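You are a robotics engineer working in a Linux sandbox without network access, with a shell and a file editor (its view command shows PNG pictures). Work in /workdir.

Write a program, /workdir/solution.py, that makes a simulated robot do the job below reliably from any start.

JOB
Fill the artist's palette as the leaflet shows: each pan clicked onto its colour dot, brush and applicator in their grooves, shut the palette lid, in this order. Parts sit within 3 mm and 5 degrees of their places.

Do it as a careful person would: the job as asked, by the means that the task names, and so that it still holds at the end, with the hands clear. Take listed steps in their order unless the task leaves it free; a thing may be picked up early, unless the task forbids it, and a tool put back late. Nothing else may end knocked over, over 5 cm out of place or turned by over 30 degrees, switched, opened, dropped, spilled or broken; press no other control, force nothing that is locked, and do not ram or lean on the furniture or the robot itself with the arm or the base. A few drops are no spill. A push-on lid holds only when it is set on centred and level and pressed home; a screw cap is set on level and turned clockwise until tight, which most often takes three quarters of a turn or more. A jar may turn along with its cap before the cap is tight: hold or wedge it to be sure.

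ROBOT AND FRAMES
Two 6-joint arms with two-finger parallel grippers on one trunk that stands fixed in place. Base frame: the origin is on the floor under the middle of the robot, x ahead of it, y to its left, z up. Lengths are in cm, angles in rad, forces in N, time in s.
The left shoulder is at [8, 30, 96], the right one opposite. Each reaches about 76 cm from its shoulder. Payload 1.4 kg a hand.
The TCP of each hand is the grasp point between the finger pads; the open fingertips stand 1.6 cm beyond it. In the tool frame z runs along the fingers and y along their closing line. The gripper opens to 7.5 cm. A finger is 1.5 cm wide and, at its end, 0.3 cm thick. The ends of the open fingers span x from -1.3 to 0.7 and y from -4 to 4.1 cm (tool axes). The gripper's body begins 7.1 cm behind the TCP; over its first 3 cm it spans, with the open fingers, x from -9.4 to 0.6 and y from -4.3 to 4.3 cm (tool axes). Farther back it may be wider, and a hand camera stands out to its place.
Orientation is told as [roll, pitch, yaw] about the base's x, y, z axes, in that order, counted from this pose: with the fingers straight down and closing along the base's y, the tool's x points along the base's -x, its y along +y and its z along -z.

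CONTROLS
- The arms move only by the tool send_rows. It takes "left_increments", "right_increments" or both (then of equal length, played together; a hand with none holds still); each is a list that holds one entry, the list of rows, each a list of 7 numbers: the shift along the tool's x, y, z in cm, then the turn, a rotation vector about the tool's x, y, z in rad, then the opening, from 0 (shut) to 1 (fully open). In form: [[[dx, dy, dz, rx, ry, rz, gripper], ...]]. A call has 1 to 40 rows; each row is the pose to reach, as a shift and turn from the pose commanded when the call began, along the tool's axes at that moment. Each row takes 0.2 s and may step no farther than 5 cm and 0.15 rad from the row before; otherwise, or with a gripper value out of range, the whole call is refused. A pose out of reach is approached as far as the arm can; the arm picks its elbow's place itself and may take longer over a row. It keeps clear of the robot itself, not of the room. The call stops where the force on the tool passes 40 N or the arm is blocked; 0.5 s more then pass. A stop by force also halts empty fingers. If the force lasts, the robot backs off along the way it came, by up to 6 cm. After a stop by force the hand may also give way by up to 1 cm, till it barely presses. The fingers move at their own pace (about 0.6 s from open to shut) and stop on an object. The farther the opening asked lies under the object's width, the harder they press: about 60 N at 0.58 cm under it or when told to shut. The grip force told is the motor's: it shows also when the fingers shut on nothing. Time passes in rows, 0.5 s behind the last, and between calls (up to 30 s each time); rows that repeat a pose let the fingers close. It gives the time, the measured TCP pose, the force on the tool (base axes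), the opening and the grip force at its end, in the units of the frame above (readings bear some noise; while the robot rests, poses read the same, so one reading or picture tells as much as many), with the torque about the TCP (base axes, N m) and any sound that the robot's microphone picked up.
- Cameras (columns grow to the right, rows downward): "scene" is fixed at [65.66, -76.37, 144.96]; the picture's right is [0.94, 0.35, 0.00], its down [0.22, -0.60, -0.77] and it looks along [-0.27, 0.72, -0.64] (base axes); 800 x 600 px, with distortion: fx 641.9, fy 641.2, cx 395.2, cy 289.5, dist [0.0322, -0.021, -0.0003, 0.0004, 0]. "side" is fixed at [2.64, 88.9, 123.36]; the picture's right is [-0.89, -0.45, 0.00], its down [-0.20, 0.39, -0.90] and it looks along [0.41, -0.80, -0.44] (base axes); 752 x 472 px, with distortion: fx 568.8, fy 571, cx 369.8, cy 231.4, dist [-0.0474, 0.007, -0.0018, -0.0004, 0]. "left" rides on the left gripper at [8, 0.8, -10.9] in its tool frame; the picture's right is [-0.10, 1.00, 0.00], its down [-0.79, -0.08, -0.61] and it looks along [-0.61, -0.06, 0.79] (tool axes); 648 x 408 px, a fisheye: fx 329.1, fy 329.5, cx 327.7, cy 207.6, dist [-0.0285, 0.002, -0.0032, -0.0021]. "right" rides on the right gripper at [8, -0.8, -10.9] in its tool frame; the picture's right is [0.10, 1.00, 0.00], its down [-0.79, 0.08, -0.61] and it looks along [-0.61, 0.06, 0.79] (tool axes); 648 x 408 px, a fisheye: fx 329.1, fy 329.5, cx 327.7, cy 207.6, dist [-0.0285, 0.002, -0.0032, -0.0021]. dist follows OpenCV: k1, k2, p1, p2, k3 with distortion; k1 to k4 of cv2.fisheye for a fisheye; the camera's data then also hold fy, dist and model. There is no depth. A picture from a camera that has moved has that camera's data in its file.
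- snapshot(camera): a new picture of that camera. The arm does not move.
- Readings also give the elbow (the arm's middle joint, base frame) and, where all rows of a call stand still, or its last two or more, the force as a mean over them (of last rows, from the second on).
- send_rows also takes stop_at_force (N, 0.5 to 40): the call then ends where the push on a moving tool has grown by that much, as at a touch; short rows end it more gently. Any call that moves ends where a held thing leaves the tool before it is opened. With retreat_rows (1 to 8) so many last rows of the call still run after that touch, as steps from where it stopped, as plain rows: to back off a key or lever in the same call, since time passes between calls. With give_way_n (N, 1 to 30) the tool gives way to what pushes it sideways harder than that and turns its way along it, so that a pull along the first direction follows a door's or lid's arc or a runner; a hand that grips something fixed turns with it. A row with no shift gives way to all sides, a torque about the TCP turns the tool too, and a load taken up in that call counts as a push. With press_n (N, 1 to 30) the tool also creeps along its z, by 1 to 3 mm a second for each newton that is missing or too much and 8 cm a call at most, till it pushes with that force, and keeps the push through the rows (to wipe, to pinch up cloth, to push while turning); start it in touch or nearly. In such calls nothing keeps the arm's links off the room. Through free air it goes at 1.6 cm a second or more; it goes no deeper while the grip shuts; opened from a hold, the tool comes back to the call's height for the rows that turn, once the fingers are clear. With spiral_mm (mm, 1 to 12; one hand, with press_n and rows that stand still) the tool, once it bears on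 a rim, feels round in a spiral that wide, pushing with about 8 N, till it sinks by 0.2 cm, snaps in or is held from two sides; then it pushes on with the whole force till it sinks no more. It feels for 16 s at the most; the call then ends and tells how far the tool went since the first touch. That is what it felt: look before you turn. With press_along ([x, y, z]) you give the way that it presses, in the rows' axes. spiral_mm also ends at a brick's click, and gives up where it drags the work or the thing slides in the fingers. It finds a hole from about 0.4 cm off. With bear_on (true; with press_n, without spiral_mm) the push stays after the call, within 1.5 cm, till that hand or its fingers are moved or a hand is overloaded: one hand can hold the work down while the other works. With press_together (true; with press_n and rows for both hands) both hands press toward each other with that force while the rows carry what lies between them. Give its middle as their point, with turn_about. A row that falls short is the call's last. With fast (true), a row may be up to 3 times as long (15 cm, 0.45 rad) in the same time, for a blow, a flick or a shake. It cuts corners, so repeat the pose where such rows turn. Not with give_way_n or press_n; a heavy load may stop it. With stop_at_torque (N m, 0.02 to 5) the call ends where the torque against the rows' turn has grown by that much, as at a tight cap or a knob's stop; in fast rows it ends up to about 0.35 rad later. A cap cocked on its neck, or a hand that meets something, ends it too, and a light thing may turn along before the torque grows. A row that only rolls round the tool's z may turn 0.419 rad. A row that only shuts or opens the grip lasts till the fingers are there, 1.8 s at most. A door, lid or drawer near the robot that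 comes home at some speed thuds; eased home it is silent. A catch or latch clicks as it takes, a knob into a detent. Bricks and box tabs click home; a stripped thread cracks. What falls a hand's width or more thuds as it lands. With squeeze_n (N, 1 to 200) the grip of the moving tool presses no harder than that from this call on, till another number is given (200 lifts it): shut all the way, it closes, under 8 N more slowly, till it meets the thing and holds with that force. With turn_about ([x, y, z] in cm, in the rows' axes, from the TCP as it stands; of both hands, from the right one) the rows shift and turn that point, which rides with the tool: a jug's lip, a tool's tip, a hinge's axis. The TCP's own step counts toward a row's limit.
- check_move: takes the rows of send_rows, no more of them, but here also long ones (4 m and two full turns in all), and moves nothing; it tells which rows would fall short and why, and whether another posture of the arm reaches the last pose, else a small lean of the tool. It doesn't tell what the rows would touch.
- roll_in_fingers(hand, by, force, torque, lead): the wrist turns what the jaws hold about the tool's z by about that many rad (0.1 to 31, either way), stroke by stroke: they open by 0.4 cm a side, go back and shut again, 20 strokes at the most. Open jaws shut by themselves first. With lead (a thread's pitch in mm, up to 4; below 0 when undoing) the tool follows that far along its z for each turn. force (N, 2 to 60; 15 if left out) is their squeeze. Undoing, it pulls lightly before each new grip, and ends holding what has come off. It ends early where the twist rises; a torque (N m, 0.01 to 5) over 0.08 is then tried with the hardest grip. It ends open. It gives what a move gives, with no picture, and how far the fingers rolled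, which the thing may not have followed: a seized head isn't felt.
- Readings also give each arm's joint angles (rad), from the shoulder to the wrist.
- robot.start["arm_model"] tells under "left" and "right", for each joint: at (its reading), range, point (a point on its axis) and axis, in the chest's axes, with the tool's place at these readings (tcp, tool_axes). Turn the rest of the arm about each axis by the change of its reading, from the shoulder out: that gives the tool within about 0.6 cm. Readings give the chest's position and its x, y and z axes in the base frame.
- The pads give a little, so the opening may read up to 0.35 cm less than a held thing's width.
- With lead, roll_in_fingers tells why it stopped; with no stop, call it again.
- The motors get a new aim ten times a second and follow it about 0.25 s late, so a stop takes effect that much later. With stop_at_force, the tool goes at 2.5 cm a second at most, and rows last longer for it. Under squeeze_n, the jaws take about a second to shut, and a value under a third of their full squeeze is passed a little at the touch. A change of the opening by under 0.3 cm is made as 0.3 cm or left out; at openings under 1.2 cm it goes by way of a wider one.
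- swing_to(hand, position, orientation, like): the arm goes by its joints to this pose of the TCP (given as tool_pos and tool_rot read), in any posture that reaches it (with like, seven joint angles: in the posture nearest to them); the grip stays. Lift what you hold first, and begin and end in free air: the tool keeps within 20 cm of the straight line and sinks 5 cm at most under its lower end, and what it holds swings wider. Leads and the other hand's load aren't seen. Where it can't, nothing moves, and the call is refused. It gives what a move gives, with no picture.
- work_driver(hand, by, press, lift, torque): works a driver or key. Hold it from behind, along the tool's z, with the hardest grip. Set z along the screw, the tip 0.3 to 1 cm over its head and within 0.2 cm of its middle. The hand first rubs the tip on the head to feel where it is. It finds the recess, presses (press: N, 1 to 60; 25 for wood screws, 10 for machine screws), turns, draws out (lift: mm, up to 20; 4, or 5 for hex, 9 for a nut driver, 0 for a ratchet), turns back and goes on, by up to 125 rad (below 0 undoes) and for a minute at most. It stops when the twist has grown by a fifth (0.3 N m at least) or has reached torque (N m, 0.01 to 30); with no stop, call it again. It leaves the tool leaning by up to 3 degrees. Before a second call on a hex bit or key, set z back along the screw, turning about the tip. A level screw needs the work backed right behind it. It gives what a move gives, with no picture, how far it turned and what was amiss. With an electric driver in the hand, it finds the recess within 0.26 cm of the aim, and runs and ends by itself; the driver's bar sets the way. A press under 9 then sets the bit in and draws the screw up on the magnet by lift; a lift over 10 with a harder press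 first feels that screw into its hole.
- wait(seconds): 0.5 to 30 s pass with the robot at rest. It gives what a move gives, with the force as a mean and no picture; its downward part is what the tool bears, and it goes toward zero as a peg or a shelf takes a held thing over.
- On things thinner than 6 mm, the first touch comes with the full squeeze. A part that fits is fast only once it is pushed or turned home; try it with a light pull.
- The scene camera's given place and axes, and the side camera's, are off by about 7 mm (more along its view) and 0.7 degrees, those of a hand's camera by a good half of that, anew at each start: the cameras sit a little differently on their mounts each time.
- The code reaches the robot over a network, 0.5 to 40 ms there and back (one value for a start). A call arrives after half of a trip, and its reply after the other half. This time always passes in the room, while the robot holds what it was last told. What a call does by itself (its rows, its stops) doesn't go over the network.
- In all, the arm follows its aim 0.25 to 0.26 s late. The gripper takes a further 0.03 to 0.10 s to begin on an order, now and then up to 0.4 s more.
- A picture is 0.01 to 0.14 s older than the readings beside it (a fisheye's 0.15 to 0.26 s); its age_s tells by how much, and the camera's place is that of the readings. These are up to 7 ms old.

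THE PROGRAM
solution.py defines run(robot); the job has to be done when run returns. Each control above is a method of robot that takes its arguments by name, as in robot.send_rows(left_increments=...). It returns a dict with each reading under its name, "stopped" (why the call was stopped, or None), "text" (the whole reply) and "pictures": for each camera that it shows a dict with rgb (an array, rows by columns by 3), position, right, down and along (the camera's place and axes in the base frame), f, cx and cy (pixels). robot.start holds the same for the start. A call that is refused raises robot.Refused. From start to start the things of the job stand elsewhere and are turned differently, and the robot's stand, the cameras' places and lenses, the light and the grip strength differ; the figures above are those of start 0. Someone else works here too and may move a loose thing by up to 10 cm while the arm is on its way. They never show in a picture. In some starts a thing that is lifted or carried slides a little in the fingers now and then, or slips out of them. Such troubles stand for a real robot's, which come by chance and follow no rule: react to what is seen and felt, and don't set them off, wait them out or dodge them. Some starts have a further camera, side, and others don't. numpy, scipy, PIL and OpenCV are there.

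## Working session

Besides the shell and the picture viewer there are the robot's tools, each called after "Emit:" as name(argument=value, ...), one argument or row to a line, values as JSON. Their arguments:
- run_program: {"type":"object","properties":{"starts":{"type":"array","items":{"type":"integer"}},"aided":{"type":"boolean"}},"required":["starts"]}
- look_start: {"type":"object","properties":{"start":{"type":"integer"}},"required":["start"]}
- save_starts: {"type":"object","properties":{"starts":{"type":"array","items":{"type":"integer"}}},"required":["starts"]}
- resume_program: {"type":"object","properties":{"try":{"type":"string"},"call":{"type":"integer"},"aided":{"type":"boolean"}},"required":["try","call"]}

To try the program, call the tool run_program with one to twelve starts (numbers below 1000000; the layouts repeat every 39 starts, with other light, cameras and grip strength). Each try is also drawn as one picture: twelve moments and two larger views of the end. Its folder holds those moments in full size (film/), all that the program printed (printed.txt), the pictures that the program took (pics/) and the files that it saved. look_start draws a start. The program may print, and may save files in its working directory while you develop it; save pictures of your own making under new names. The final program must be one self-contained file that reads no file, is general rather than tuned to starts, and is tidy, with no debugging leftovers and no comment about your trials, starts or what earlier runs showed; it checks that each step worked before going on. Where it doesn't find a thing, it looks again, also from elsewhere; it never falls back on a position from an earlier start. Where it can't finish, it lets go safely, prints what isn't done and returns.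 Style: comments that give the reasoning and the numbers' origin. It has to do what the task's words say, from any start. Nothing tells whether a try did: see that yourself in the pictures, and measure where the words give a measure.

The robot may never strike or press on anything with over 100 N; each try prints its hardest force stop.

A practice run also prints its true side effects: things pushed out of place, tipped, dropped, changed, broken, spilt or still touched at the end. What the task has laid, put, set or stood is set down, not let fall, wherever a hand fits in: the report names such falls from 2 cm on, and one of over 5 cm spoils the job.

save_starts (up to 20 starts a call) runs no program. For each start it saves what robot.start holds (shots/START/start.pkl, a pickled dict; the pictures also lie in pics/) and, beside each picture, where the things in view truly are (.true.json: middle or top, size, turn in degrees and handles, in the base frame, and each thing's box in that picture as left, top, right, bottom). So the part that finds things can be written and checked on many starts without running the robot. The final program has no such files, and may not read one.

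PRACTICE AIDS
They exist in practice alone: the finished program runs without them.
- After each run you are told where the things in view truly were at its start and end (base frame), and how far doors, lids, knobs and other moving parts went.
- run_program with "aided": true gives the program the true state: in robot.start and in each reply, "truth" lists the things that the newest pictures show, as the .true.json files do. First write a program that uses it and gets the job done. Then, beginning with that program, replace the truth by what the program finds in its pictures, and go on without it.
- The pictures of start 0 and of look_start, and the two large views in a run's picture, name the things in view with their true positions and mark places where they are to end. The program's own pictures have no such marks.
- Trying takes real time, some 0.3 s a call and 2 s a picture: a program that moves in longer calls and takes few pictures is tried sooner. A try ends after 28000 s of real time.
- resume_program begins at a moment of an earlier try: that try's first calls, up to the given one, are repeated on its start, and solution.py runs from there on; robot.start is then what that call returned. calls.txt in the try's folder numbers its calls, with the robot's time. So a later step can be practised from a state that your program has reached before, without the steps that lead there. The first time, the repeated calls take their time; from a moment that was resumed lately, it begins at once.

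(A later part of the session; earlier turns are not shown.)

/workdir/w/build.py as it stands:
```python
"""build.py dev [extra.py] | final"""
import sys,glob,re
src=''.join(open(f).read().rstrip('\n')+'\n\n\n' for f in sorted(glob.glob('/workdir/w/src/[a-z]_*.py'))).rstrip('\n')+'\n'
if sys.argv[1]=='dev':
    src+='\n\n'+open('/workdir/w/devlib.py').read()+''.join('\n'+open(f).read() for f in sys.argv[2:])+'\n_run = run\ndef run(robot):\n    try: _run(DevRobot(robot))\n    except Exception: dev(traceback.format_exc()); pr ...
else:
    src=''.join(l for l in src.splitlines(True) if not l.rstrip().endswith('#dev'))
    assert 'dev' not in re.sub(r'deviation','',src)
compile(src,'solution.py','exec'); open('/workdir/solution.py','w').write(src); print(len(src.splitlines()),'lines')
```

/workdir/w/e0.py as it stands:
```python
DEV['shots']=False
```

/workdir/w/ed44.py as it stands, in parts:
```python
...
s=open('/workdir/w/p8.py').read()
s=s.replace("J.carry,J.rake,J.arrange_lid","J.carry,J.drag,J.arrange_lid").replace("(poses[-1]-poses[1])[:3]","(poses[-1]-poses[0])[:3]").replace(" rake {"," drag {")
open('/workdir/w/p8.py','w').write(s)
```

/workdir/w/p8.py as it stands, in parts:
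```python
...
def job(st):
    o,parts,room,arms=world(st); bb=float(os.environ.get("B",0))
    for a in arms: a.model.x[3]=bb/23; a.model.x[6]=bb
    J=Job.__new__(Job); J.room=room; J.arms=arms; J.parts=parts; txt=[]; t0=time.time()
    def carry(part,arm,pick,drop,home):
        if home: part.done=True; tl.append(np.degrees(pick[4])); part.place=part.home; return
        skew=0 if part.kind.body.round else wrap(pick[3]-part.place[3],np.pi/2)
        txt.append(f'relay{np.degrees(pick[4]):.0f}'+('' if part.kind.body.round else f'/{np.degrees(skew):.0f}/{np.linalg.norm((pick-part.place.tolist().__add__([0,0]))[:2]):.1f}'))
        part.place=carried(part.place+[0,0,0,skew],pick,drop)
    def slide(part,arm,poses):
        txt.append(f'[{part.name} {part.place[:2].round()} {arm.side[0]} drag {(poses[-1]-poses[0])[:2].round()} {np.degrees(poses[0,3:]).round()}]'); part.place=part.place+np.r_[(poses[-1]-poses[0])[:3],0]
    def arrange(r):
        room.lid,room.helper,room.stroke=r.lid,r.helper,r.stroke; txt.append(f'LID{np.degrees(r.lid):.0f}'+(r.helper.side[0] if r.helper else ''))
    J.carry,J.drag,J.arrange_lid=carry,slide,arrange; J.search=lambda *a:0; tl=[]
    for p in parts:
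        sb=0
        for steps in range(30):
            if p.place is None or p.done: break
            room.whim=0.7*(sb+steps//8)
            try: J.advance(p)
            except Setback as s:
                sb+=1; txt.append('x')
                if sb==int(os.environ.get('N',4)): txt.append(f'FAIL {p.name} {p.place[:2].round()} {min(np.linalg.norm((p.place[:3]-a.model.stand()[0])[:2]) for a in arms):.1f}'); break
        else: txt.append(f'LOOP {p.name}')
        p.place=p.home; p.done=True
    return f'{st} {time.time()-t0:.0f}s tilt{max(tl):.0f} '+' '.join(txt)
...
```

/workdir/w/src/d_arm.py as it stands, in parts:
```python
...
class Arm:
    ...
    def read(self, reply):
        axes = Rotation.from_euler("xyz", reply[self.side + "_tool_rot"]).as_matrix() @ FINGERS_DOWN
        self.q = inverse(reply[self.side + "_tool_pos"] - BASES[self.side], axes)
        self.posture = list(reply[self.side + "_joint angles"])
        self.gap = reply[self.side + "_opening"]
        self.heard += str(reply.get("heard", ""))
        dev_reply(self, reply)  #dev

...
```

```bash
cd /workdir; sed -n 1,420p w/src_043/f_job.py
```

```text
# --------------------------------------------------------------------- the job

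# The palette may stand anywhere on the table before the robot; this is the middle of the search.
SEARCH_MIDDLE, SEARCH_REACH = np.array([45.0, 15.0, 75.4]), 22
CALIBRATION_VIEWS = 10
BAND_CONTRAST = 8   # grey levels; a stick's band shows 20 to 40, the bare groove next to none
RIM_Z = -0.15       # a held part's underside that gets lower than this has entered its well
HOVER = 0.3         # of a held part's underside over the palette while it is lined up


class Job:
    def __init__(self, robot):
        self.robot = robot
        self.parts = [Part(*entry) for entry in LEAFLET]
        self.arms = [Arm(robot, side) for side in BASES]
        self.room = None
        self.working = None             # the arm that is out of its parking place
        self.fixed_cameras = {}         # name: place, axes and colour cast
        self.lost_at = None             # where the hand was at the last setback
        self.troubled = False           # whether a setback has yet to be cleared up
        self.shut = False

    # ---- getting ready

    def prepare(self):
        self.use(None)
        for arm in self.arms:
            self.swing_to_parking(arm)
        origin, views = self.find_palette(), []
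        dev(f"origin {origin}")  #dev
        for arm in self.arms:           # the second arm sets out from what the first has found
            self.room = Room(origin, self.parts, self.arms)
            arm.model = Calibration(arm.side, origin)
            arm.pose = self.parking_pose(arm)
            views += self.calibrate(arm)
            origin = BASES[arm.side] - arm.model.stand()[0]
        origin = np.mean([BASES[arm.side] - arm.model.stand()[0] for arm in self.arms], 0)
        self.room = Room(origin, self.parts, self.arms)
        self.adopt_fixed_cameras(origin)
        leaflet = locate_leaflet(views, self.parts)
        if leaflet:
            self.room.leaflet = leaflet_box(*leaflet)
        self.search(self.parts, views + self.fixed_views())

    @staticmethod
    def parking(arm):
        """High up and turned outward, clear of the other arm and of the scene camera's view."""
        heading = rot(2, 0.85 if arm.side == "left" else -0.85)
        return heading @ [24.0, 0, 4.0], heading @ FINGERS_DOWN

    def parking_pose(self, arm):
        tcp, axes = self.parking(arm)
        return np.r_[arm.model.stand()[0] + tcp + axes @ TIP, np.arctan2(tcp[1], tcp[0]), 0, 0]

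    def swing_to_parking(self, arm):
        """Park an arm without a plan: up over everything, or as far as it goes, then by the robot's own swing."""
        tcp, axes = arm.command
        with suppress(Setback):
            arm.send(inverse(np.r_[tcp[:2], 7.0], axes)[None])
        arm.swing(*self.parking(arm))

    def use(self, arm):
        """Park the arm that was at work, if it is not this one."""
        if self.working not in (None, arm):
            self.working.move(self.room.way(self.working, self.parking_pose(self.working)))
        self.working = arm

    def find_palette(self):
        """The palette's origin in the base frame, to a centimetre or two."""
        def pictures():
            fixed = [name for name in ("scene", "side") if name in self.robot.start["pictures"]]
            for name in fixed:
                yield self.robot.start["pictures"][name]
                yield self.robot.snapshot(camera=name)["pictures"][name]
            for arm, inward in zip(self.arms, (-1, 1)):
                for heading in (0.3, 0.8):
                    arm.swing(rot(2, inward * heading) @ [20, 0, 6.0], rot(2, inward * heading) @ FINGERS_DOWN)
                    picture = self.robot.snapshot(camera=arm.side)["pictures"][arm.side]
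                    arm.swing(*self.parking(arm))
                    yield picture

        for picture in pictures():
            view, score = search_palette(as_told(picture, SEARCH_MIDDLE), self.parts, SEARCH_REACH, [0], [0])
            dev(f"palette score {score:.2f}")  #dev
            if score > 0.55:
                return picture["position"] - view.position
        raise Setback("no camera shows the palette")

    def adopt_fixed_cameras(self, origin):
        """Place the fixed cameras that show the palette by it, which takes out most of their error."""
        for name in ("scene", "side"):
            if name in self.robot.start["pictures"]:
                picture = self.robot.snapshot(camera=name)["pictures"][name]
                view, score = search_palette(as_told(picture, origin), self.parts, 4, [0], [0])
                if score > 0.5:
                    self.fixed_cameras[name] = view.position, view.axes, colour_cast(view)

    def fixed_views(self):
        return [View(balanced(self.robot.snapshot(camera=name)["pictures"][name], cast), position, axes)
                for name, (position, axes, cast) in self.fixed_cameras.items()]

    def lookouts(self, arm, targets, margin, lean=0.0):
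        """Random free poses, and how sharply each would show targets that face up, or lean toward the robot."""
        radius, heading, z, turn, tilt = RANDOM.uniform(
            [18, -1.5, 4, -1.6, lean - 0.35], [60, 1.5, 20, 1.6, lean + 0.7], (4000, 5)).T
        base = arm.model.stand()[0]
        poses = np.stack([base[0] + radius * np.cos(heading), base[1] + radius * np.sin(heading), z,
                          heading + turn, tilt, 0 * z], -1)
        poses = poses[within(TABLE, poses, 3)]
        poses = poses[self.room.clearance(arm, poses, FULL_OPENING) > margin]
        blank = arm.view(self.robot.start["pictures"][arm.side], arm.q, FULL_OPENING)
        views = (View(blank.picture, *arm.model.camera(q), blank.hidden) for q in arm.model.joints(poses))
        return poses, np.array([self.sharpness(view, targets, rot(1, -lean) @ UP) for view in views])

    def sharpness(self, view, points, normal=UP):
        """Pixels per cm with which a view shows points; the lid's frame and pane halve their worth."""
        shown = view.shows(view.project(points)) & (unit(view.position - points) @ normal > 0.4)
        shown &= ~self.room.hides(view.position, points)
        return shown * sharpness(view, points, normal) / (1 + hidden_by(lid_box(self.room.lid), view.position, points))

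    def look_from(self, arm, pose, margin=0.9):
        """The view from a pose; None if no way leads there."""
        self.use(arm)
        arm.opening = FULL_OPENING
        try:
            way = self.room.way(arm, raised(pose, 1.2), margin)
        except Setback:
            return None
        arm.settle(pose, way)
        return arm.look()

    def fix_camera(self, view):
        """The view as the palette alone places it, and the covariance; by a wide search if need be, else None."""
        _, step, covariance, share = fit_palette(view, self.parts, np.array([0.5, 0.03]), (8, 5, 3, 2, 2))
        if share < 0.65:
            view, _ = search_palette(view, self.parts, 5, (-1.5, 0, 1.5), np.radians([-6, -3, 0, 3, 6]))
            view = fit_palette(view, self.parts, np.array([1, 0.06]), (10, 8, 5, 3, 2))[0]
            _, step, covariance, share = fit_palette(view, self.parts, np.array([1, 0.06]), (3, 2, 2))
        return (view.moved(step), covariance) if share >= 0.65 else None

    def corrected(self, view):
        """A calibrated view, corrected by the palette's edges if they show.

        It is mostly within a millimetre or two, but several times that where a gear's play has changed sides.
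        """
        fits = [fit_palette(view, self.parts, np.array(spread), reaches)
                for spread, reaches in (((0.15, 0.003), (4, 3, 2, 2)), ((0.3, 0.006), (16, 10, 6, 4, 3, 2, 2)))]
        fixed, _, _, share = fits[int(fits[1][3] > fits[0][3] + 0.05)]
        dev(f"  palette share {fits[0][3]:.2f} {fits[1][3]:.2f}", 1 + (share > 0.55))  #dev
        return fixed if share > 0.45 else view

    def calibrate(self, arm):
        """Look at the palette in very different postures. Gives the views, for the search for parts."""
        wells = np.array([part.home[:3] for part in self.parts])
        poses, sharp = self.lookouts(arm, wells, 2.5)
        worth = np.minimum(sharp, 9).mean(1)
        poses = poses[worth > 0.6 * np.sort(worth)[-20]]
        postures = arm.model.joints(poses) * [2, 1.5, 1.5, 1, 1, 0.6]
        novelty = np.full(len(poses), 9.0)
        taken = []
        for _ in range(3 * CALIBRATION_VIEWS):
            # The first moves may be off by 4 cm, so they keep that far from everything.
            margin = max(1.5, 5.0 - 1.2 * len(arm.model.fixes))
            room = self.room.clearance(arm, poses, FULL_OPENING)
            slant = 0 if taken else np.abs(poses[:, 4])         # the very first look is an upright one
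            best = np.argmax(np.where(room > margin, novelty, 0) + 0.01 * room - 0.3 * slant)
            novelty = np.minimum(novelty, np.linalg.norm(postures - postures[best], axis=1))
            view = self.look_from(arm, poses[best], margin)
            if view is None:
                continue
            taken.append((view.picture, arm.q, arm.gap))
            fix = self.fix_camera(view)
            if fix:
                dev(f"  cal {arm.side} {poses[best]} off {fix[0].position - view.position} {np.degrees(turn_vector(fix[0].axes @ view.axes.T))}")  #dev
                arm.model.add(arm.q, *fix)
                arm.pose = arm.actual()
            if len(arm.model.fixes) == CALIBRATION_VIEWS:
                break
        else:
            raise Setback(f"the {arm.side} camera does not show the palette clearly")
        tips = locate_fingertips([View(picture, *arm.model.mount()) for picture, _, _ in taken], FULL_OPENING)
        if tips is None:
            raise Setback(f"the {arm.side} camera does not show the fingertips")
        arm.model.tips = taken[0][0], tips
        arm.model.fit()
        dev_model(arm)  #dev
        arm.cast = np.median([colour_cast(arm.view(*shot)) for shot in taken], 0)
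        return [arm.view(*shot) for shot in taken]

    # ---- finding parts

    def sightings(self, view, area=TABLE, strays=()):
        """The loose parts that a view shows on the table, and the strays among them on the palette."""
        found = find_parts(view, [part for part in self.parts if not part.done], area)
        if strays:
            found += find_parts(view, strays, FIXTURE, on_palette=True)
        for sighting in found:
            # The fixed cameras are placed to 7 mm only, so a hand's camera has the better word.
            sighting.quality *= 1 if view.picture["model"] == "fisheye" else 0.45
        return [s for s in found if not self.room.hides(view.position, s.place[:3] + UP)
                and all(distance_to(p.kind.body, p.home, s.place) > -0.6 for p in self.parts
                        if p.done and p.kind is s.kind and mismatch(s.tone, p, s.shade) < 3.5)]

    def note(self, sightings, last_places, wanted):
        """Update the parts' places. One that isn't wanted is moved only on the word of a good sighting."""
        named = name_sightings(sightings, last_places)
        for part, sighting in named.items():
            if part in wanted or sighting.quality > 5:
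                part.place = sighting.place
        return named

    def search(self, wanted, views, near=None):
        """Find these parts: in the given views, then from wherever most of the unseen table shows."""
        cells = grid(np.add(TABLE, [2, -9, 2, -2]), TABLE_Z + 1, 3.0).reshape(-1, 3)
        unseen = np.ones(len(cells))
        if near is not None:
            apart = np.linalg.norm((cells - near[:3])[:, :2], axis=1)
            unseen = 0.02 + np.exp(-0.5 * (apart / 8) ** 2) + 5 * (apart < 3)
        last_places = {part: part.place for part in self.parts if not part.done}
        strays = wanted if near is not None and within(FIXTURE, near, 12) else ()
        found, options = [], None

        def chance(sharp):
            return np.clip((sharp - 2.5) / 5, 0, 0.7)

        for looks in range(16):
            for view in views:
                found += self.sightings(view, strays=strays)
                unseen *= 1 - chance(self.sharpness(view, cells)) * (view.picture["model"] == "fisheye")
            named = self.note(found, last_places, wanted)
            missing = [part for part in wanted if part not in named or named[part].quality < 3.5 - 0.5 * looks]
            dev(f"search: missing {[(p.name, p in named) for p in missing]} unseen {unseen.sum():.0f}")  #dev
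            if not missing:
                break
            if looks == 0:
                for part in missing:
                    if part in named:       # glimpsed: a closer look is due
                        unseen += 10 * (np.linalg.norm(cells - part.place[:3], axis=1) < 3)
                options = {arm: self.lookouts(arm, cells, 1.5) for arm in self.room.free_arms()}
            gains = {arm: chance(sharp) @ unseen * (1.2 if arm is self.working else 1)
                     for arm, (_, sharp) in options.items()}
            arm = max(gains, key=lambda a: gains[a].max())
            poses, sharp = options[arm]
            views = list(filter(None, [self.look_from(arm, poses[gains[arm].argmax()])]))
            sharp[gains[arm].argmax()] = 0
            if looks % 5 == 1:
                views += self.fixed_views()
        for part in wanted:
            if part not in named:
                part.place = None
        dev_parts(self)  #dev

    def spot(self, arm, part):
        """Look for a part under the hand, and farther if it is gone. Gives how far off it lay."""
        view, before = arm.look(), part.place
        x, y = before[:2]
        last_places = {other: other.place for other in self.parts if not other.done}
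        # Whatever has been put beside it is noted too, so that the fingers keep clear of it.
        found = self.sightings(view, (x - 9, x + 9, y - 9, y + 9))
        found += filter(None, [confirm(view, part, before, expected=True)])
        if part not in self.note(found, last_places, [part]):
            dev(f"  spot: {part.name} not there {part.vouched}")  #dev
            if part.vouched:
                return 0.0
            self.search([part], [view], before)
            part.vouched = part.place is not None and np.linalg.norm((part.place - before)[:2]) < 0.6
            return np.inf
        period = 2 * np.pi if part.kind is BRUSH else np.pi
        part.place[3] = before[3] + (0 if part.kind.body.round else wrap(part.place[3] - before[3], period))
        # A flat view tells range poorly: a millimetre in the hand's height shows as four. So a small
        # shift is taken along the line of sight to where it is least, with height known twice as well.
        shift, sight = (part.place - before)[:3], part.place[:3] + part.kind.height * UP - view.position
        if np.linalg.norm(shift) < 1:
            part.place[:3] -= sight * (shift @ (sight * [1, 1, 4])) / (sight @ (sight * [1, 1, 4]))
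        dev(f"  spot moved {part.place - before} {dev_truth(part, part.place)}", 1 + (np.linalg.norm(part.place - before) < 0.5))  #dev
        return np.linalg.norm((part.place - before) * [1, 1, 0, part.kind.lever])

    # ---- moving parts

    def attempt(self, what, step):
        """Clear up after the last setback, then take a step. Gives whether it went well."""
        try:
            self.recover()
            step()
            return True
        except (Setback, self.robot.Refused, ValueError) as setback:    # the last from a choice among none
            print(f"{what}: {setback}")
            dev(f"SETBACK {what}: {setback} {traceback.format_exc() if isinstance(setback, ValueError) else ''}")  #dev
            self.troubled = True
            return False

    def fill_palette(self):
        """All pans, then the brush, then the applicator. A pan that fails gets a second turn after the others."""
        pans, sticks = self.parts[:-2], self.parts[-2:]
        for pan in pans * 2:
            self.fill(pan)
        for _ in range(3):
            for stick in sticks:
                if all(part.done for part in self.parts[:self.parts.index(stick)]):
                    self.fill(stick)
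            if not all(part.done for part in self.parts):
                break
            if self.attempt("last look", lambda: self.inspect(sticks)):
                return
        raise Setback("the palette is not full")

    def fill(self, part):
        """Bring one part into its well, starting over from where it lies after each setback."""
        setbacks = 0
        for steps in range(30):
            if part.done or setbacks == 6:
                break
            self.room.whim = 0.7 * (setbacks + steps // 8)
            setbacks += not self.attempt(part.name, lambda: self.advance(part))

    def inspect(self, sticks):
        """No snap holds the sticks, so see that they still lie in their grooves."""
        arm = self.working or self.arms[0]
        poses, sharp = self.lookouts(arm, np.array([stick.home[:3] for stick in sticks]), 2)
        view = self.look_from(arm, poses[sharp.min(1).argmax()]) or arm.look()
        view = self.corrected(view)
        for stick in sticks:
            place, contrast = slide_stick(view, stick, stick.home, 2.0)
            dev(f"inspect {stick.name} {place - stick.home} {contrast:.1f}")  #dev
            if contrast < BAND_CONTRAST or np.linalg.norm(place - stick.home) > 0.6:
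                stick.done, stick.place, self.lost_at = False, None, stick.home
                raise Setback(f"the {stick.name} does not show in its groove")

    def advance(self, part):
        """Do the next thing that brings a part nearer to its well."""
        if part.place is None:
            self.search([part], [], self.lost_at)
        if part.place is None:
            raise Setback("it is nowhere to be seen")
        for room, push in self.approaches():
            plan = room.rake(part, *push) if push else room.next_leg(part)
            if plan and (room.lid, room.helper) != (self.room.lid, self.room.helper):
                return self.arrange_lid(room)
            if plan:
                self.room.stretching = room.stretching
                return self.rake(part, *plan) if push else self.carry(part, *plan)
        self.search([part], [], part.place)     # a poor view may have misplaced it
        raise Setback("it lies out of reach")

    def approaches(self):
        """Ways to get at a part, the surest first: the room's state, and for a push its margin and if part way will do.

        A part may lie behind the lid or too far out. A grip is surer than a push,
        and the less the lid has to be moved for either, the better.
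        """
        def stretched(rooms):
            return [room.stretched() for room in rooms]

        now, grip, push = self.room, [None], [(0.6, False)]
        now.stretching = False
        standing = [now] + [now.with_lid(lid) for lid in LID_STAYS if lid < now.lid - 0.1]
        yield from product([now.opened(), *standing], grip)
        if now.whim < 1:                # after two setbacks, pushes get their turn first
            yield from product(stretched(standing), grip)
        yield from product(standing, push)
        strokes = {arm: now.with_lid(LID_START).lid_stroke([arm], LID_LOW) for arm in self.arms if not now.helper}
        borne = [now.with_lid(stroke[1], arm, stroke[2]) for arm, stroke in strokes.items() if stroke]
        yield from product(borne, grip)
        yield from product(borne, push)
        for way in (grip, push, [(0.4, True)], [(0.1, True)]):
            yield from product(stretched(borne + standing), way)

    def recover(self):
        """After a setback, set down what is still held, right where the hand is, and park the arm.

        Each move goes as far as it can, since whatever stopped the arm may still be in its way.
        """
        arm, troubled, self.troubled = self.working, self.troubled, False
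        if not troubled or arm is None:
            return
        self.lost_at = arm.pose = arm.actual()
        if len(arm.load) and arm.gap > 0.5:
            corners = arm.pose[:3] + (arm.load - TIP) @ pose_axes(arm.pose).T
            floor = 0 if within(FIXTURE, corners).any() else TABLE_Z
            with suppress(Setback):
                arm.move(line(arm.pose, raised(arm.pose, min(0, floor - corners[:, 2].min())), 0.4))
        with suppress(Setback):
            self.release(arm, min(FULL_OPENING, arm.gap + 1))
        with suppress(Setback):
            self.use(None)
        self.swing_to_parking(arm)
        arm.pose, self.working = self.parking_pose(arm), None
        if self.room.lid < LID_WIDE and not self.room.helper:   # off its stop, the lid gives way to any touch
            with suppress(Setback):
                self.see_lid(arm)

    def rake(self, part, arm, poses):
        """Push a part along the table. A close look comes first, lest the finger land on its rim."""
        dev(f"{part.name}: {arm.side} rakes {poses[0]} by {(poses[-1] - poses[0])[:2]} lid {np.degrees(self.room.lid):.0f}")  #dev
        before = part.place
        self.search([part], [], before)
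        if part.place is None or np.linalg.norm((part.place - before)[:2]) > 0.4:
            return
        self.use(arm)
        arm.opening = 0
        arm.settle(poses[0], self.room.way(arm, raised(poses[0], 1.5)), rise=1.5, tolerance=0.2)
        dev_shot(arm)  #dev
        back = poses[-1] + 0.6 * (poses[0] - poses[1])
        part.place = part.place + np.r_[poses[-1, :3] - poses[1, :3], 0]
        arm.move([*line(poses[0], poses[-1], 0.3), poses[-1], poses[-1]])
        dev(f"  raked, tip off {(arm.actual() - arm.pose)[:3]}")  #dev
        dev_shot(arm)  #dev
        arm.move([back, *line(back, raised(back, 1.5), 0.5)])
        expected = part.place  #dev
        self.search([part], [], part.place)
        dev(f"  part off {None if part.place is None else part.place - expected}")  #dev

    def carry(self, part, arm, pick, drop, home):
        """Take a part with the pose pick and set it down with the pose drop, on the table or at home."""
        kind, planned, turn = part.kind, part.place, pick[3] - part.place[3]
        width, skew = float(grip_width(kind, turn)), 0 if kind.body.round else wrap(turn, np.pi / 2)
        dev(f"{part.name}: {arm.side} {pick[:2].round()} tilt {np.degrees(pick[4]):.0f} skew {skew:.2f} to {'home' if home else drop[:2]} t={arm.clock:.0f}")  #dev
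        self.use(arm)
        arm.opening = open_for(width, skew)
        arm.settle(lifted(pick, -0.6), self.room.way(arm, lifted(pick)), rise=0.6)
```

```bash
cd /workdir; sed -n 420,660p w/src_043/f_job.py; cat w/src_043/z_run.py
```

```text
        arm.settle(lifted(pick, -0.6), self.room.way(arm, lifted(pick)), rise=0.6)
        if self.spot(arm, part) > 1.0:
            return
        pick = carried(pick, planned, part.place)
        if self.room.clearance(arm, raised(pick, np.array([0, 1.2])), arm.opening, part).min() < -0.35:
            return                      # something now lies where a finger was to go
        if not (home or within(FIXTURE, planned)):      # with no well to enter, a deeper grip is the surer one
            pick, drop = raised(pick, -0.2), raised(drop, -0.2)
        arm.settle(pick, rise=1.6, tolerance=0.15, lever=2)
        arm.grip(0)
        part.vouched = False
        self.check_grip(arm, width, skew)
        # The pads centre the part and square it to their faces; along them it stays where it lay.
        miss = (arm.actual() - pick)[:3] @ rot(2, pick[3]) * [1, 0, 1]
        dev(f"  gripped gap {arm.gap} miss {miss}", 2)  #dev
        held, part.place = part.place + [0, 0, 0, skew], None
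        arm.load = load_points(kind, held, pick)
        laid, drop = carried(held, pick, drop), drop + np.r_[rot(2, drop[3]) @ miss, 0, 0, 0]
        arm.move(line(pick, lifted(pick, 0.4), 0.8))
        lift = WELL_DEPTH + HOVER if home else 0.4
        arm.settle(raised(drop, lift), self.room.way(arm, lifted(drop)),
                   rise=max(0.8, TRAVEL_Z - drop[2] - lift), tolerance=0.3 if home else np.inf)
        if home:
            return self.seat(arm, part, drop, width)
        self.check_grip(arm, width, skew)
        arm.move(line(arm.pose, raised(drop, -0.4 if within(FIXTURE, held) else -0.15), 0.2))
        self.release(arm, open_for(width, skew))
        part.place = np.r_[laid[:2], TABLE_Z, laid[3]]

    def check_grip(self, arm, width, skew=0.0):
        # The pads give by up to 0.35 cm.
        if not width - 0.45 < arm.gap < width + 0.25 + 2 * abs(skew):
            raise Setback(f"the fingers are {arm.gap:.1f} cm apart, not {width:.1f}")

    def release(self, arm, opening):
        arm.load = np.zeros((0, 3))
        arm.grip(opening)
        arm.move(line(arm.pose, raised(arm.pose, max(0.5, TRAVEL_Z + 0.5 - arm.pose[2])), 0.6))

    def seat(self, arm, part, pose, width):
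        """Put a held part into its well, for which this is the pose, and press it home."""
        arm.heard = ""
        try:
            self.insert(arm, part, (part.home, pose), width)
            self.release(arm, width + 0.9)
            if not (part.kind.pan and "snap" in arm.heard):
                self.press_home(arm, part, pose)
        finally:
            # Whatever else happened, a pan that has snapped is never gripped again: it would lift the palette.
            part.done |= part.kind.pan and "snap" in arm.heard
            if part.done:
                part.place = part.home

    def look_round(self, arm, part, place):
        """The hand's view and pose as the palette shows them, leaving aside what a part at this place covers."""
        view, pose = arm.look(), arm.actual()
        rims = View(view.picture, view.position, view.axes, view.hidden.copy())
        rims.hide(np.concatenate([put(part.kind.body.outline(0.8, 0.3)[0], place, z) for z in (0, part.kind.height)]))
        fixed = self.corrected(rims)
        turn = fixed.axes @ view.axes.T
        pose[:4] = *(fixed.position + turn @ (pose[:3] - view.position)), pose[3] + turn_vector(turn)[2]
        return View(view.picture, fixed.position, fixed.axes, view.hidden), pose

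    def see_held(self, arm, part, hold, bearing=False):
        """A hold is a part's place and the hand's pose that goes with it. Gives the present one, as seen.

        One picture can't tell near and high from far and low, unless the part is bearing on the well's rim.
        """
        view, pose = self.look_round(arm, part, carried(*hold, arm.actual()))
        expected, spread = carried(*hold, pose), (0.25, 0.25, 0.06, 0.01)
        dev(f"  bearing at {expected[2]:.2f} {dev_truth(part, expected)}", 1 + (expected[2] < -0.25)) if bearing else 0  #dev
        if bearing and expected[2] > RIM_Z:
            expected[2], spread = 0.0, (0.3, 0.3, 0.01, 0.01)
        if part.kind.pan:
            place, share = fit_part(view, part, expected, spread, (10, 6, 3, 2, 2))
            closing = pose_axes(pose)[:, 1]     # along this line the pads centre it better than a picture can
            place[:3] -= closing * ((place - expected)[:3] @ closing)
        else:
            place, share = slide_stick(view, part, expected, 2.0)
        if share < (0.3 if part.kind.pan else BAND_CONTRAST):
            place = expected
        dev(f"  held at {(place - part.home) * [1, 1, 1, 57.3 * (part.kind.lever > 0)]} share {share:.2f} inhand {np.r_[(place - expected)[:3] @ rot(2, pose[3]), 57.3 * (place - expected)[3]]} model {(pose - arm.actual())[:3]} {dev_truth(part, place)}", 1 + (share > 0.25 and np.linalg.norm(place - expected) < 0.3 and not (bearing and expected[2] == 0)))  #dev
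        dev_held(arm, part, expected, place, place)  #dev
        return place, pose

    def insert(self, arm, part, hold, width):
        """Line a held part up with its well in pictures that show both, and lower it till it is seen to enter."""
        lever, hover = part.kind.lever, part.home + [0, 0, WELL_DEPTH + HOVER, 0]
        tries = 0
        for looks in range(12):
            self.check_grip(arm, width)
            hold, reached = self.see_held(arm, part, hold), arm.actual()
            # The rims lead in by half a millimetre more than the wells' own room.
            if np.linalg.norm((hover - hold[0]) * [1, 1, 0, lever]) < 0.06 + 0.015 * looks or looks == 11:
                arm.move(line(arm.pose, raised(arm.pose, part.home[2] - hold[0][2] - 0.1), 0.2))
                with arm.pushing(4):
                    hold, reached = self.see_held(arm, part, hold, bearing=True), arm.actual()
                tries += 1
                # A part that is gripped low down is let go when the fingertips meet the plate.
                tips = hold[1][2] - TIP_CORNER * abs(np.sin(reached[4]))
                if hold[0][2] < RIM_Z or tips < 0.1 or tries == 3 or looks == 11:
                    return
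            goal = hover if lever else np.r_[hover[:3], hold[0][3]]
            arm.settle(carried(reached, hold[0], goal), tolerance=0.05, lever=lever)

    def press_home(self, arm, part, pose):
        """See that a part lies at its well, then press it down with the shut fingertips."""
        kind = part.kind
        view, _ = self.look_round(arm, part, part.home + [0, 0, 0.3, 0])
        start = part.home + [0, 0, 0.1 * kind.pan, 0]           # a pan stands on its catch till it is pressed
        place, share = fit_part(view, part, start, (0.3, 0.3, 0.02, 0.03), (8, 5, 3, 2))
        error = np.linalg.norm((place - part.home) * [1, 1, 0, kind.lever])
        dev(f"  released after {sum(h['name'] == part.name for h in DEV['held'])}: err {place - start} share {share:.2f} {dev_truth(part, place)}", 1 + (error < 0.15 and share > 0.3))  #dev
        part.place, part.vouched = np.r_[place[:2], ON_PALETTE_Z, place[3]], True
        # Pressed, a pan finds its way in from several millimetres off.
        if error > (0.8 if kind.pan else 0.35):
            raise Setback(f"it lies {error:.1f} cm off its well")
        if not kind.pan and slide_stick(view, part, part.home, 0.6)[1] < BAND_CONTRAST:
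            part.place = None
            raise Setback("it does not show in its groove")
        top = part.home[2] + kind.height + TIP_CORNER * abs(np.sin(pose[4]))
        arm.opening = 0
        arm.settle(raised(pose, top + 0.5 - pose[2]), rise=1.2)
        arm.move(line(arm.pose, raised(arm.pose, -0.55), 0.2))
        if kind.pan:
            # Most pans snap at 16 N, but the joints' friction may take half of a push.
            for force in (16, 23, 30, 36):
                with arm.pushing(force):
                    dev(f"  push {force} heard {arm.heard}", 1 + (force <= 16))  #dev
                    if "snap" in arm.heard:
                        break
        else:
            with arm.pushing(7):
                proud = self.look_round(arm, part, part.home)[1][2] - top
                dev(f"  stick proud {proud:.2f} {dev_truth(part, part.home)}")  #dev
            part.done = proud < 0.15    # with one end on the rim it holds the fingertips 0.25 higher
        arm.move(line(arm.pose, lifted(arm.pose, 0.5), 0.8))
        if not (part.done or "snap" in arm.heard):
            raise Setback("it has not gone home")

    # ---- the lid

    def lead_lid(self, goal, arms):
        """Lead the lid toward an angle with one stroke. Gives the arm, still at the lid, and its poses."""
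        stroke = self.room.lid_stroke(arms, goal)
        if stroke is None:
            raise Setback("no hand reaches the lid")
        arm, reached, poses = stroke
        dev(f"lid {np.degrees(self.room.lid):.0f} to {np.degrees(reached):.0f}: {arm.side} {poses[0]}")  #dev
        self.use(arm)
        arm.opening = CAGE
        arm.move(self.room.way(arm, backed_off(poses[0], 5)))
        arm.move([*line(arm.pose, poses[0], 0.8), poses[0], *poses, *[poses[-1]] * 3])
        self.room.lid = reached
        dev_shot(arm)  #dev
        return arm, poses

    def leave_lid(self, arm):
        """Draw the fingers off the lid's edge, and see where it has got to."""
        arm.move(line(arm.pose, backed_off(arm.pose, 5), 0.3))
        self.see_lid(arm)

    def see_lid(self, arm):
        """Find the lid's angle; if the clasp does not show, look where it should be and where it may have fallen."""
        views = [arm.look(), *self.fixed_views()]
        for angle in (self.room.lid, self.room.lid, 0, LID_OPEN, np.pi / 2, None):
            seen = locate_lid(views)
            if seen is not None:
                self.room.lid = LID_OPEN if seen > LID_OPEN - 0.1 else max(seen, 0)
                return
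            if angle is not None:
                views += filter(None, [self.look_from(arm, self.clasp_lookout(arm, angle), 2)])
        raise Setback("no camera shows the lid's clasp")

    def clasp_lookout(self, arm, angle):
        """A pose that shows the clasp at this angle from across its arc; 7 pixels a cm are enough."""
        clasp = on_lid(CLASP + np.outer([-5, 0, 5], [0, 1, 0]), angle)
        poses, sharp = self.lookouts(arm, clasp, 3, min(angle, 0.6))
        along_arc = unit(arm.model.eyes(poses) - clasp[1]) @ rot(1, angle) @ UP
        return poses[np.argmax(np.minimum(sharp.min(1), 7) * (1 - along_arc ** 2))]

    def swing_lid(self, goal):
        """Stand the lid at an angle that the hinge holds, or lay it back on its stop."""
        for strokes in range(1, 7):
            if self.room.lid < LID_STAYS[-1] / 2:
                raise Setback("the lid has fallen shut")
            if abs(goal - self.room.lid) < 0.1 or min(goal, self.room.lid) > LID_WIDE:
                return
            # The lid trails the middle between the fingers by 1 to 8 degrees, so they go beyond.
            beyond = 0.06 * min(strokes, 3) * np.sign(goal - self.room.lid)
            self.leave_lid(self.lead_lid(min(goal + beyond, LID_OPEN), self.arms)[0])
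        raise Setback("the lid does not follow the fingers")

    def arrange_lid(self, room):
        """Take the lid toward the state that it has in that room."""
        if self.room.helper:
            self.lift_lid()
        elif room.helper:
            self.swing_lid(LID_START)
            self.room.helper, self.room.stroke = self.lead_lid(LID_LOW, [room.helper])
            self.working = None
        else:
            self.swing_lid(room.lid)

    def lift_lid(self):
        """If a hand bears the lid, let it go back up the way it came."""
        arm, stroke = self.room.helper, self.room.stroke
        if arm:
            self.use(arm)
            self.room.lid, self.room.helper = LID_START, None
            arm.move([*stroke[::-1], *[stroke[0]] * 3])
            self.leave_lid(arm)

    def shut_lid(self):
        """Lower the lid on a finger, and draw that out when it is all but down."""
        def lower():
            if self.room.lid > LID_STAYS[-1] / 2:
                self.swing_lid(min(self.room.lid, LID_STAYS[-1]))
                self.leave_lid(self.lead_lid(0.05, self.arms)[0])
            else:
                self.see_lid(self.working or self.arms[0])

        for _ in range(4):
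            self.shut = self.attempt("lid", lower) and self.room.lid < 0.07
            if self.shut:
                return
        raise Setback("the lid is not seen to be shut")

    # ---- the whole

    def work(self):
        if not any(self.attempt("getting ready", self.prepare) for _ in range(3)):
            raise Setback("the arms are not calibrated")
        self.fill_palette()
        self.shut_lid()

    def withdraw(self):
        """Leave the lid standing by itself and the hands parked."""
        if self.room:
            self.lift_lid()
            self.use(None)
def run(robot):
    job = Job(robot)
    job.attempt("stopped", job.work)
    for _ in range(3):
        if job.attempt("withdrawing", job.withdraw):
            break
    left = [f"the {part.name} is not in its place" for part in job.parts if not part.done]
    left += ["the lid is not shut"] * (not job.shut)
    print("Not done: " + "; ".join(left) if left else "The palette is filled and shut.")
```

```bash
cd /workdir/w; cp p8.py p8_drag.py; python - <<'E'
s=open('p8.py').read()
s=s.replace("J.carry,J.drag,J.arrange_lid","J.carry,J.rake,J.arrange_lid").replace("drag {(poses[-1]-poses[0])[:2].round()}","rake {(poses[-1]-poses[1])[:2].round()}").replace("np.r_[(poses[-1]-poses[0])[:3],0]","np.r_[(poses[-1]-poses[1])[:3],0]")
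open('p8.py','w').write(s)
E
cd ..; python w/build.py dev w/e0.py; cd w; (B=0 N=4 P=2 timeout 550 python p8.py 18 20 26 29) 2>&1 | cut -c1-600; cat ed44.py | head -150 | tail -5
```

```text
2264 lines
18 19s tilt15 LID100 relay36 LID130 relay0 relay51/0/0.2 relay30/0/0.3
20 9s tilt21 relay51 relay33 relay18/0/1.3
26 38s tilt33 relay3 relay39 LID14l [purple pan [ 21. -23.] r rake [-3.  1.] [ 34.  61. -61.]] relay51 LID130 LID14r [yellow pan [ 19. -14.] l rake [1. 2.] [-32.  58.  63.]] x x x x FAIL yellow pan [ 20. -12.] 72.6 LID130 relay36 relay27/-0/0.3 relay18/0/0.3
29 39s tilt33 relay0 relay0 relay0 LID100 relay51/0/1.1 LID130 relay51/-0/1.1 relay15/-0/0.3
sub('f_job.py',('room.rake(part, *push)','room.drag(part, *push)'),('self.rake(part, *plan)','self.drag(part, *plan)'),
('HOVER = 0.3 ','DRAG_FORCE = 3\nHOVER = 0.3 '))
s=open('/workdir/w/p8.py').read()
s=s.replace("J.carry,J.rake,J.arrange_lid","J.carry,J.drag,J.arrange_lid").replace("(poses[-1]-poses[1])[:3]","(poses[-1]-poses[0])[:3]").replace(" rake {"," drag {")
open('/workdir/w/p8.py','w').write(s)
```

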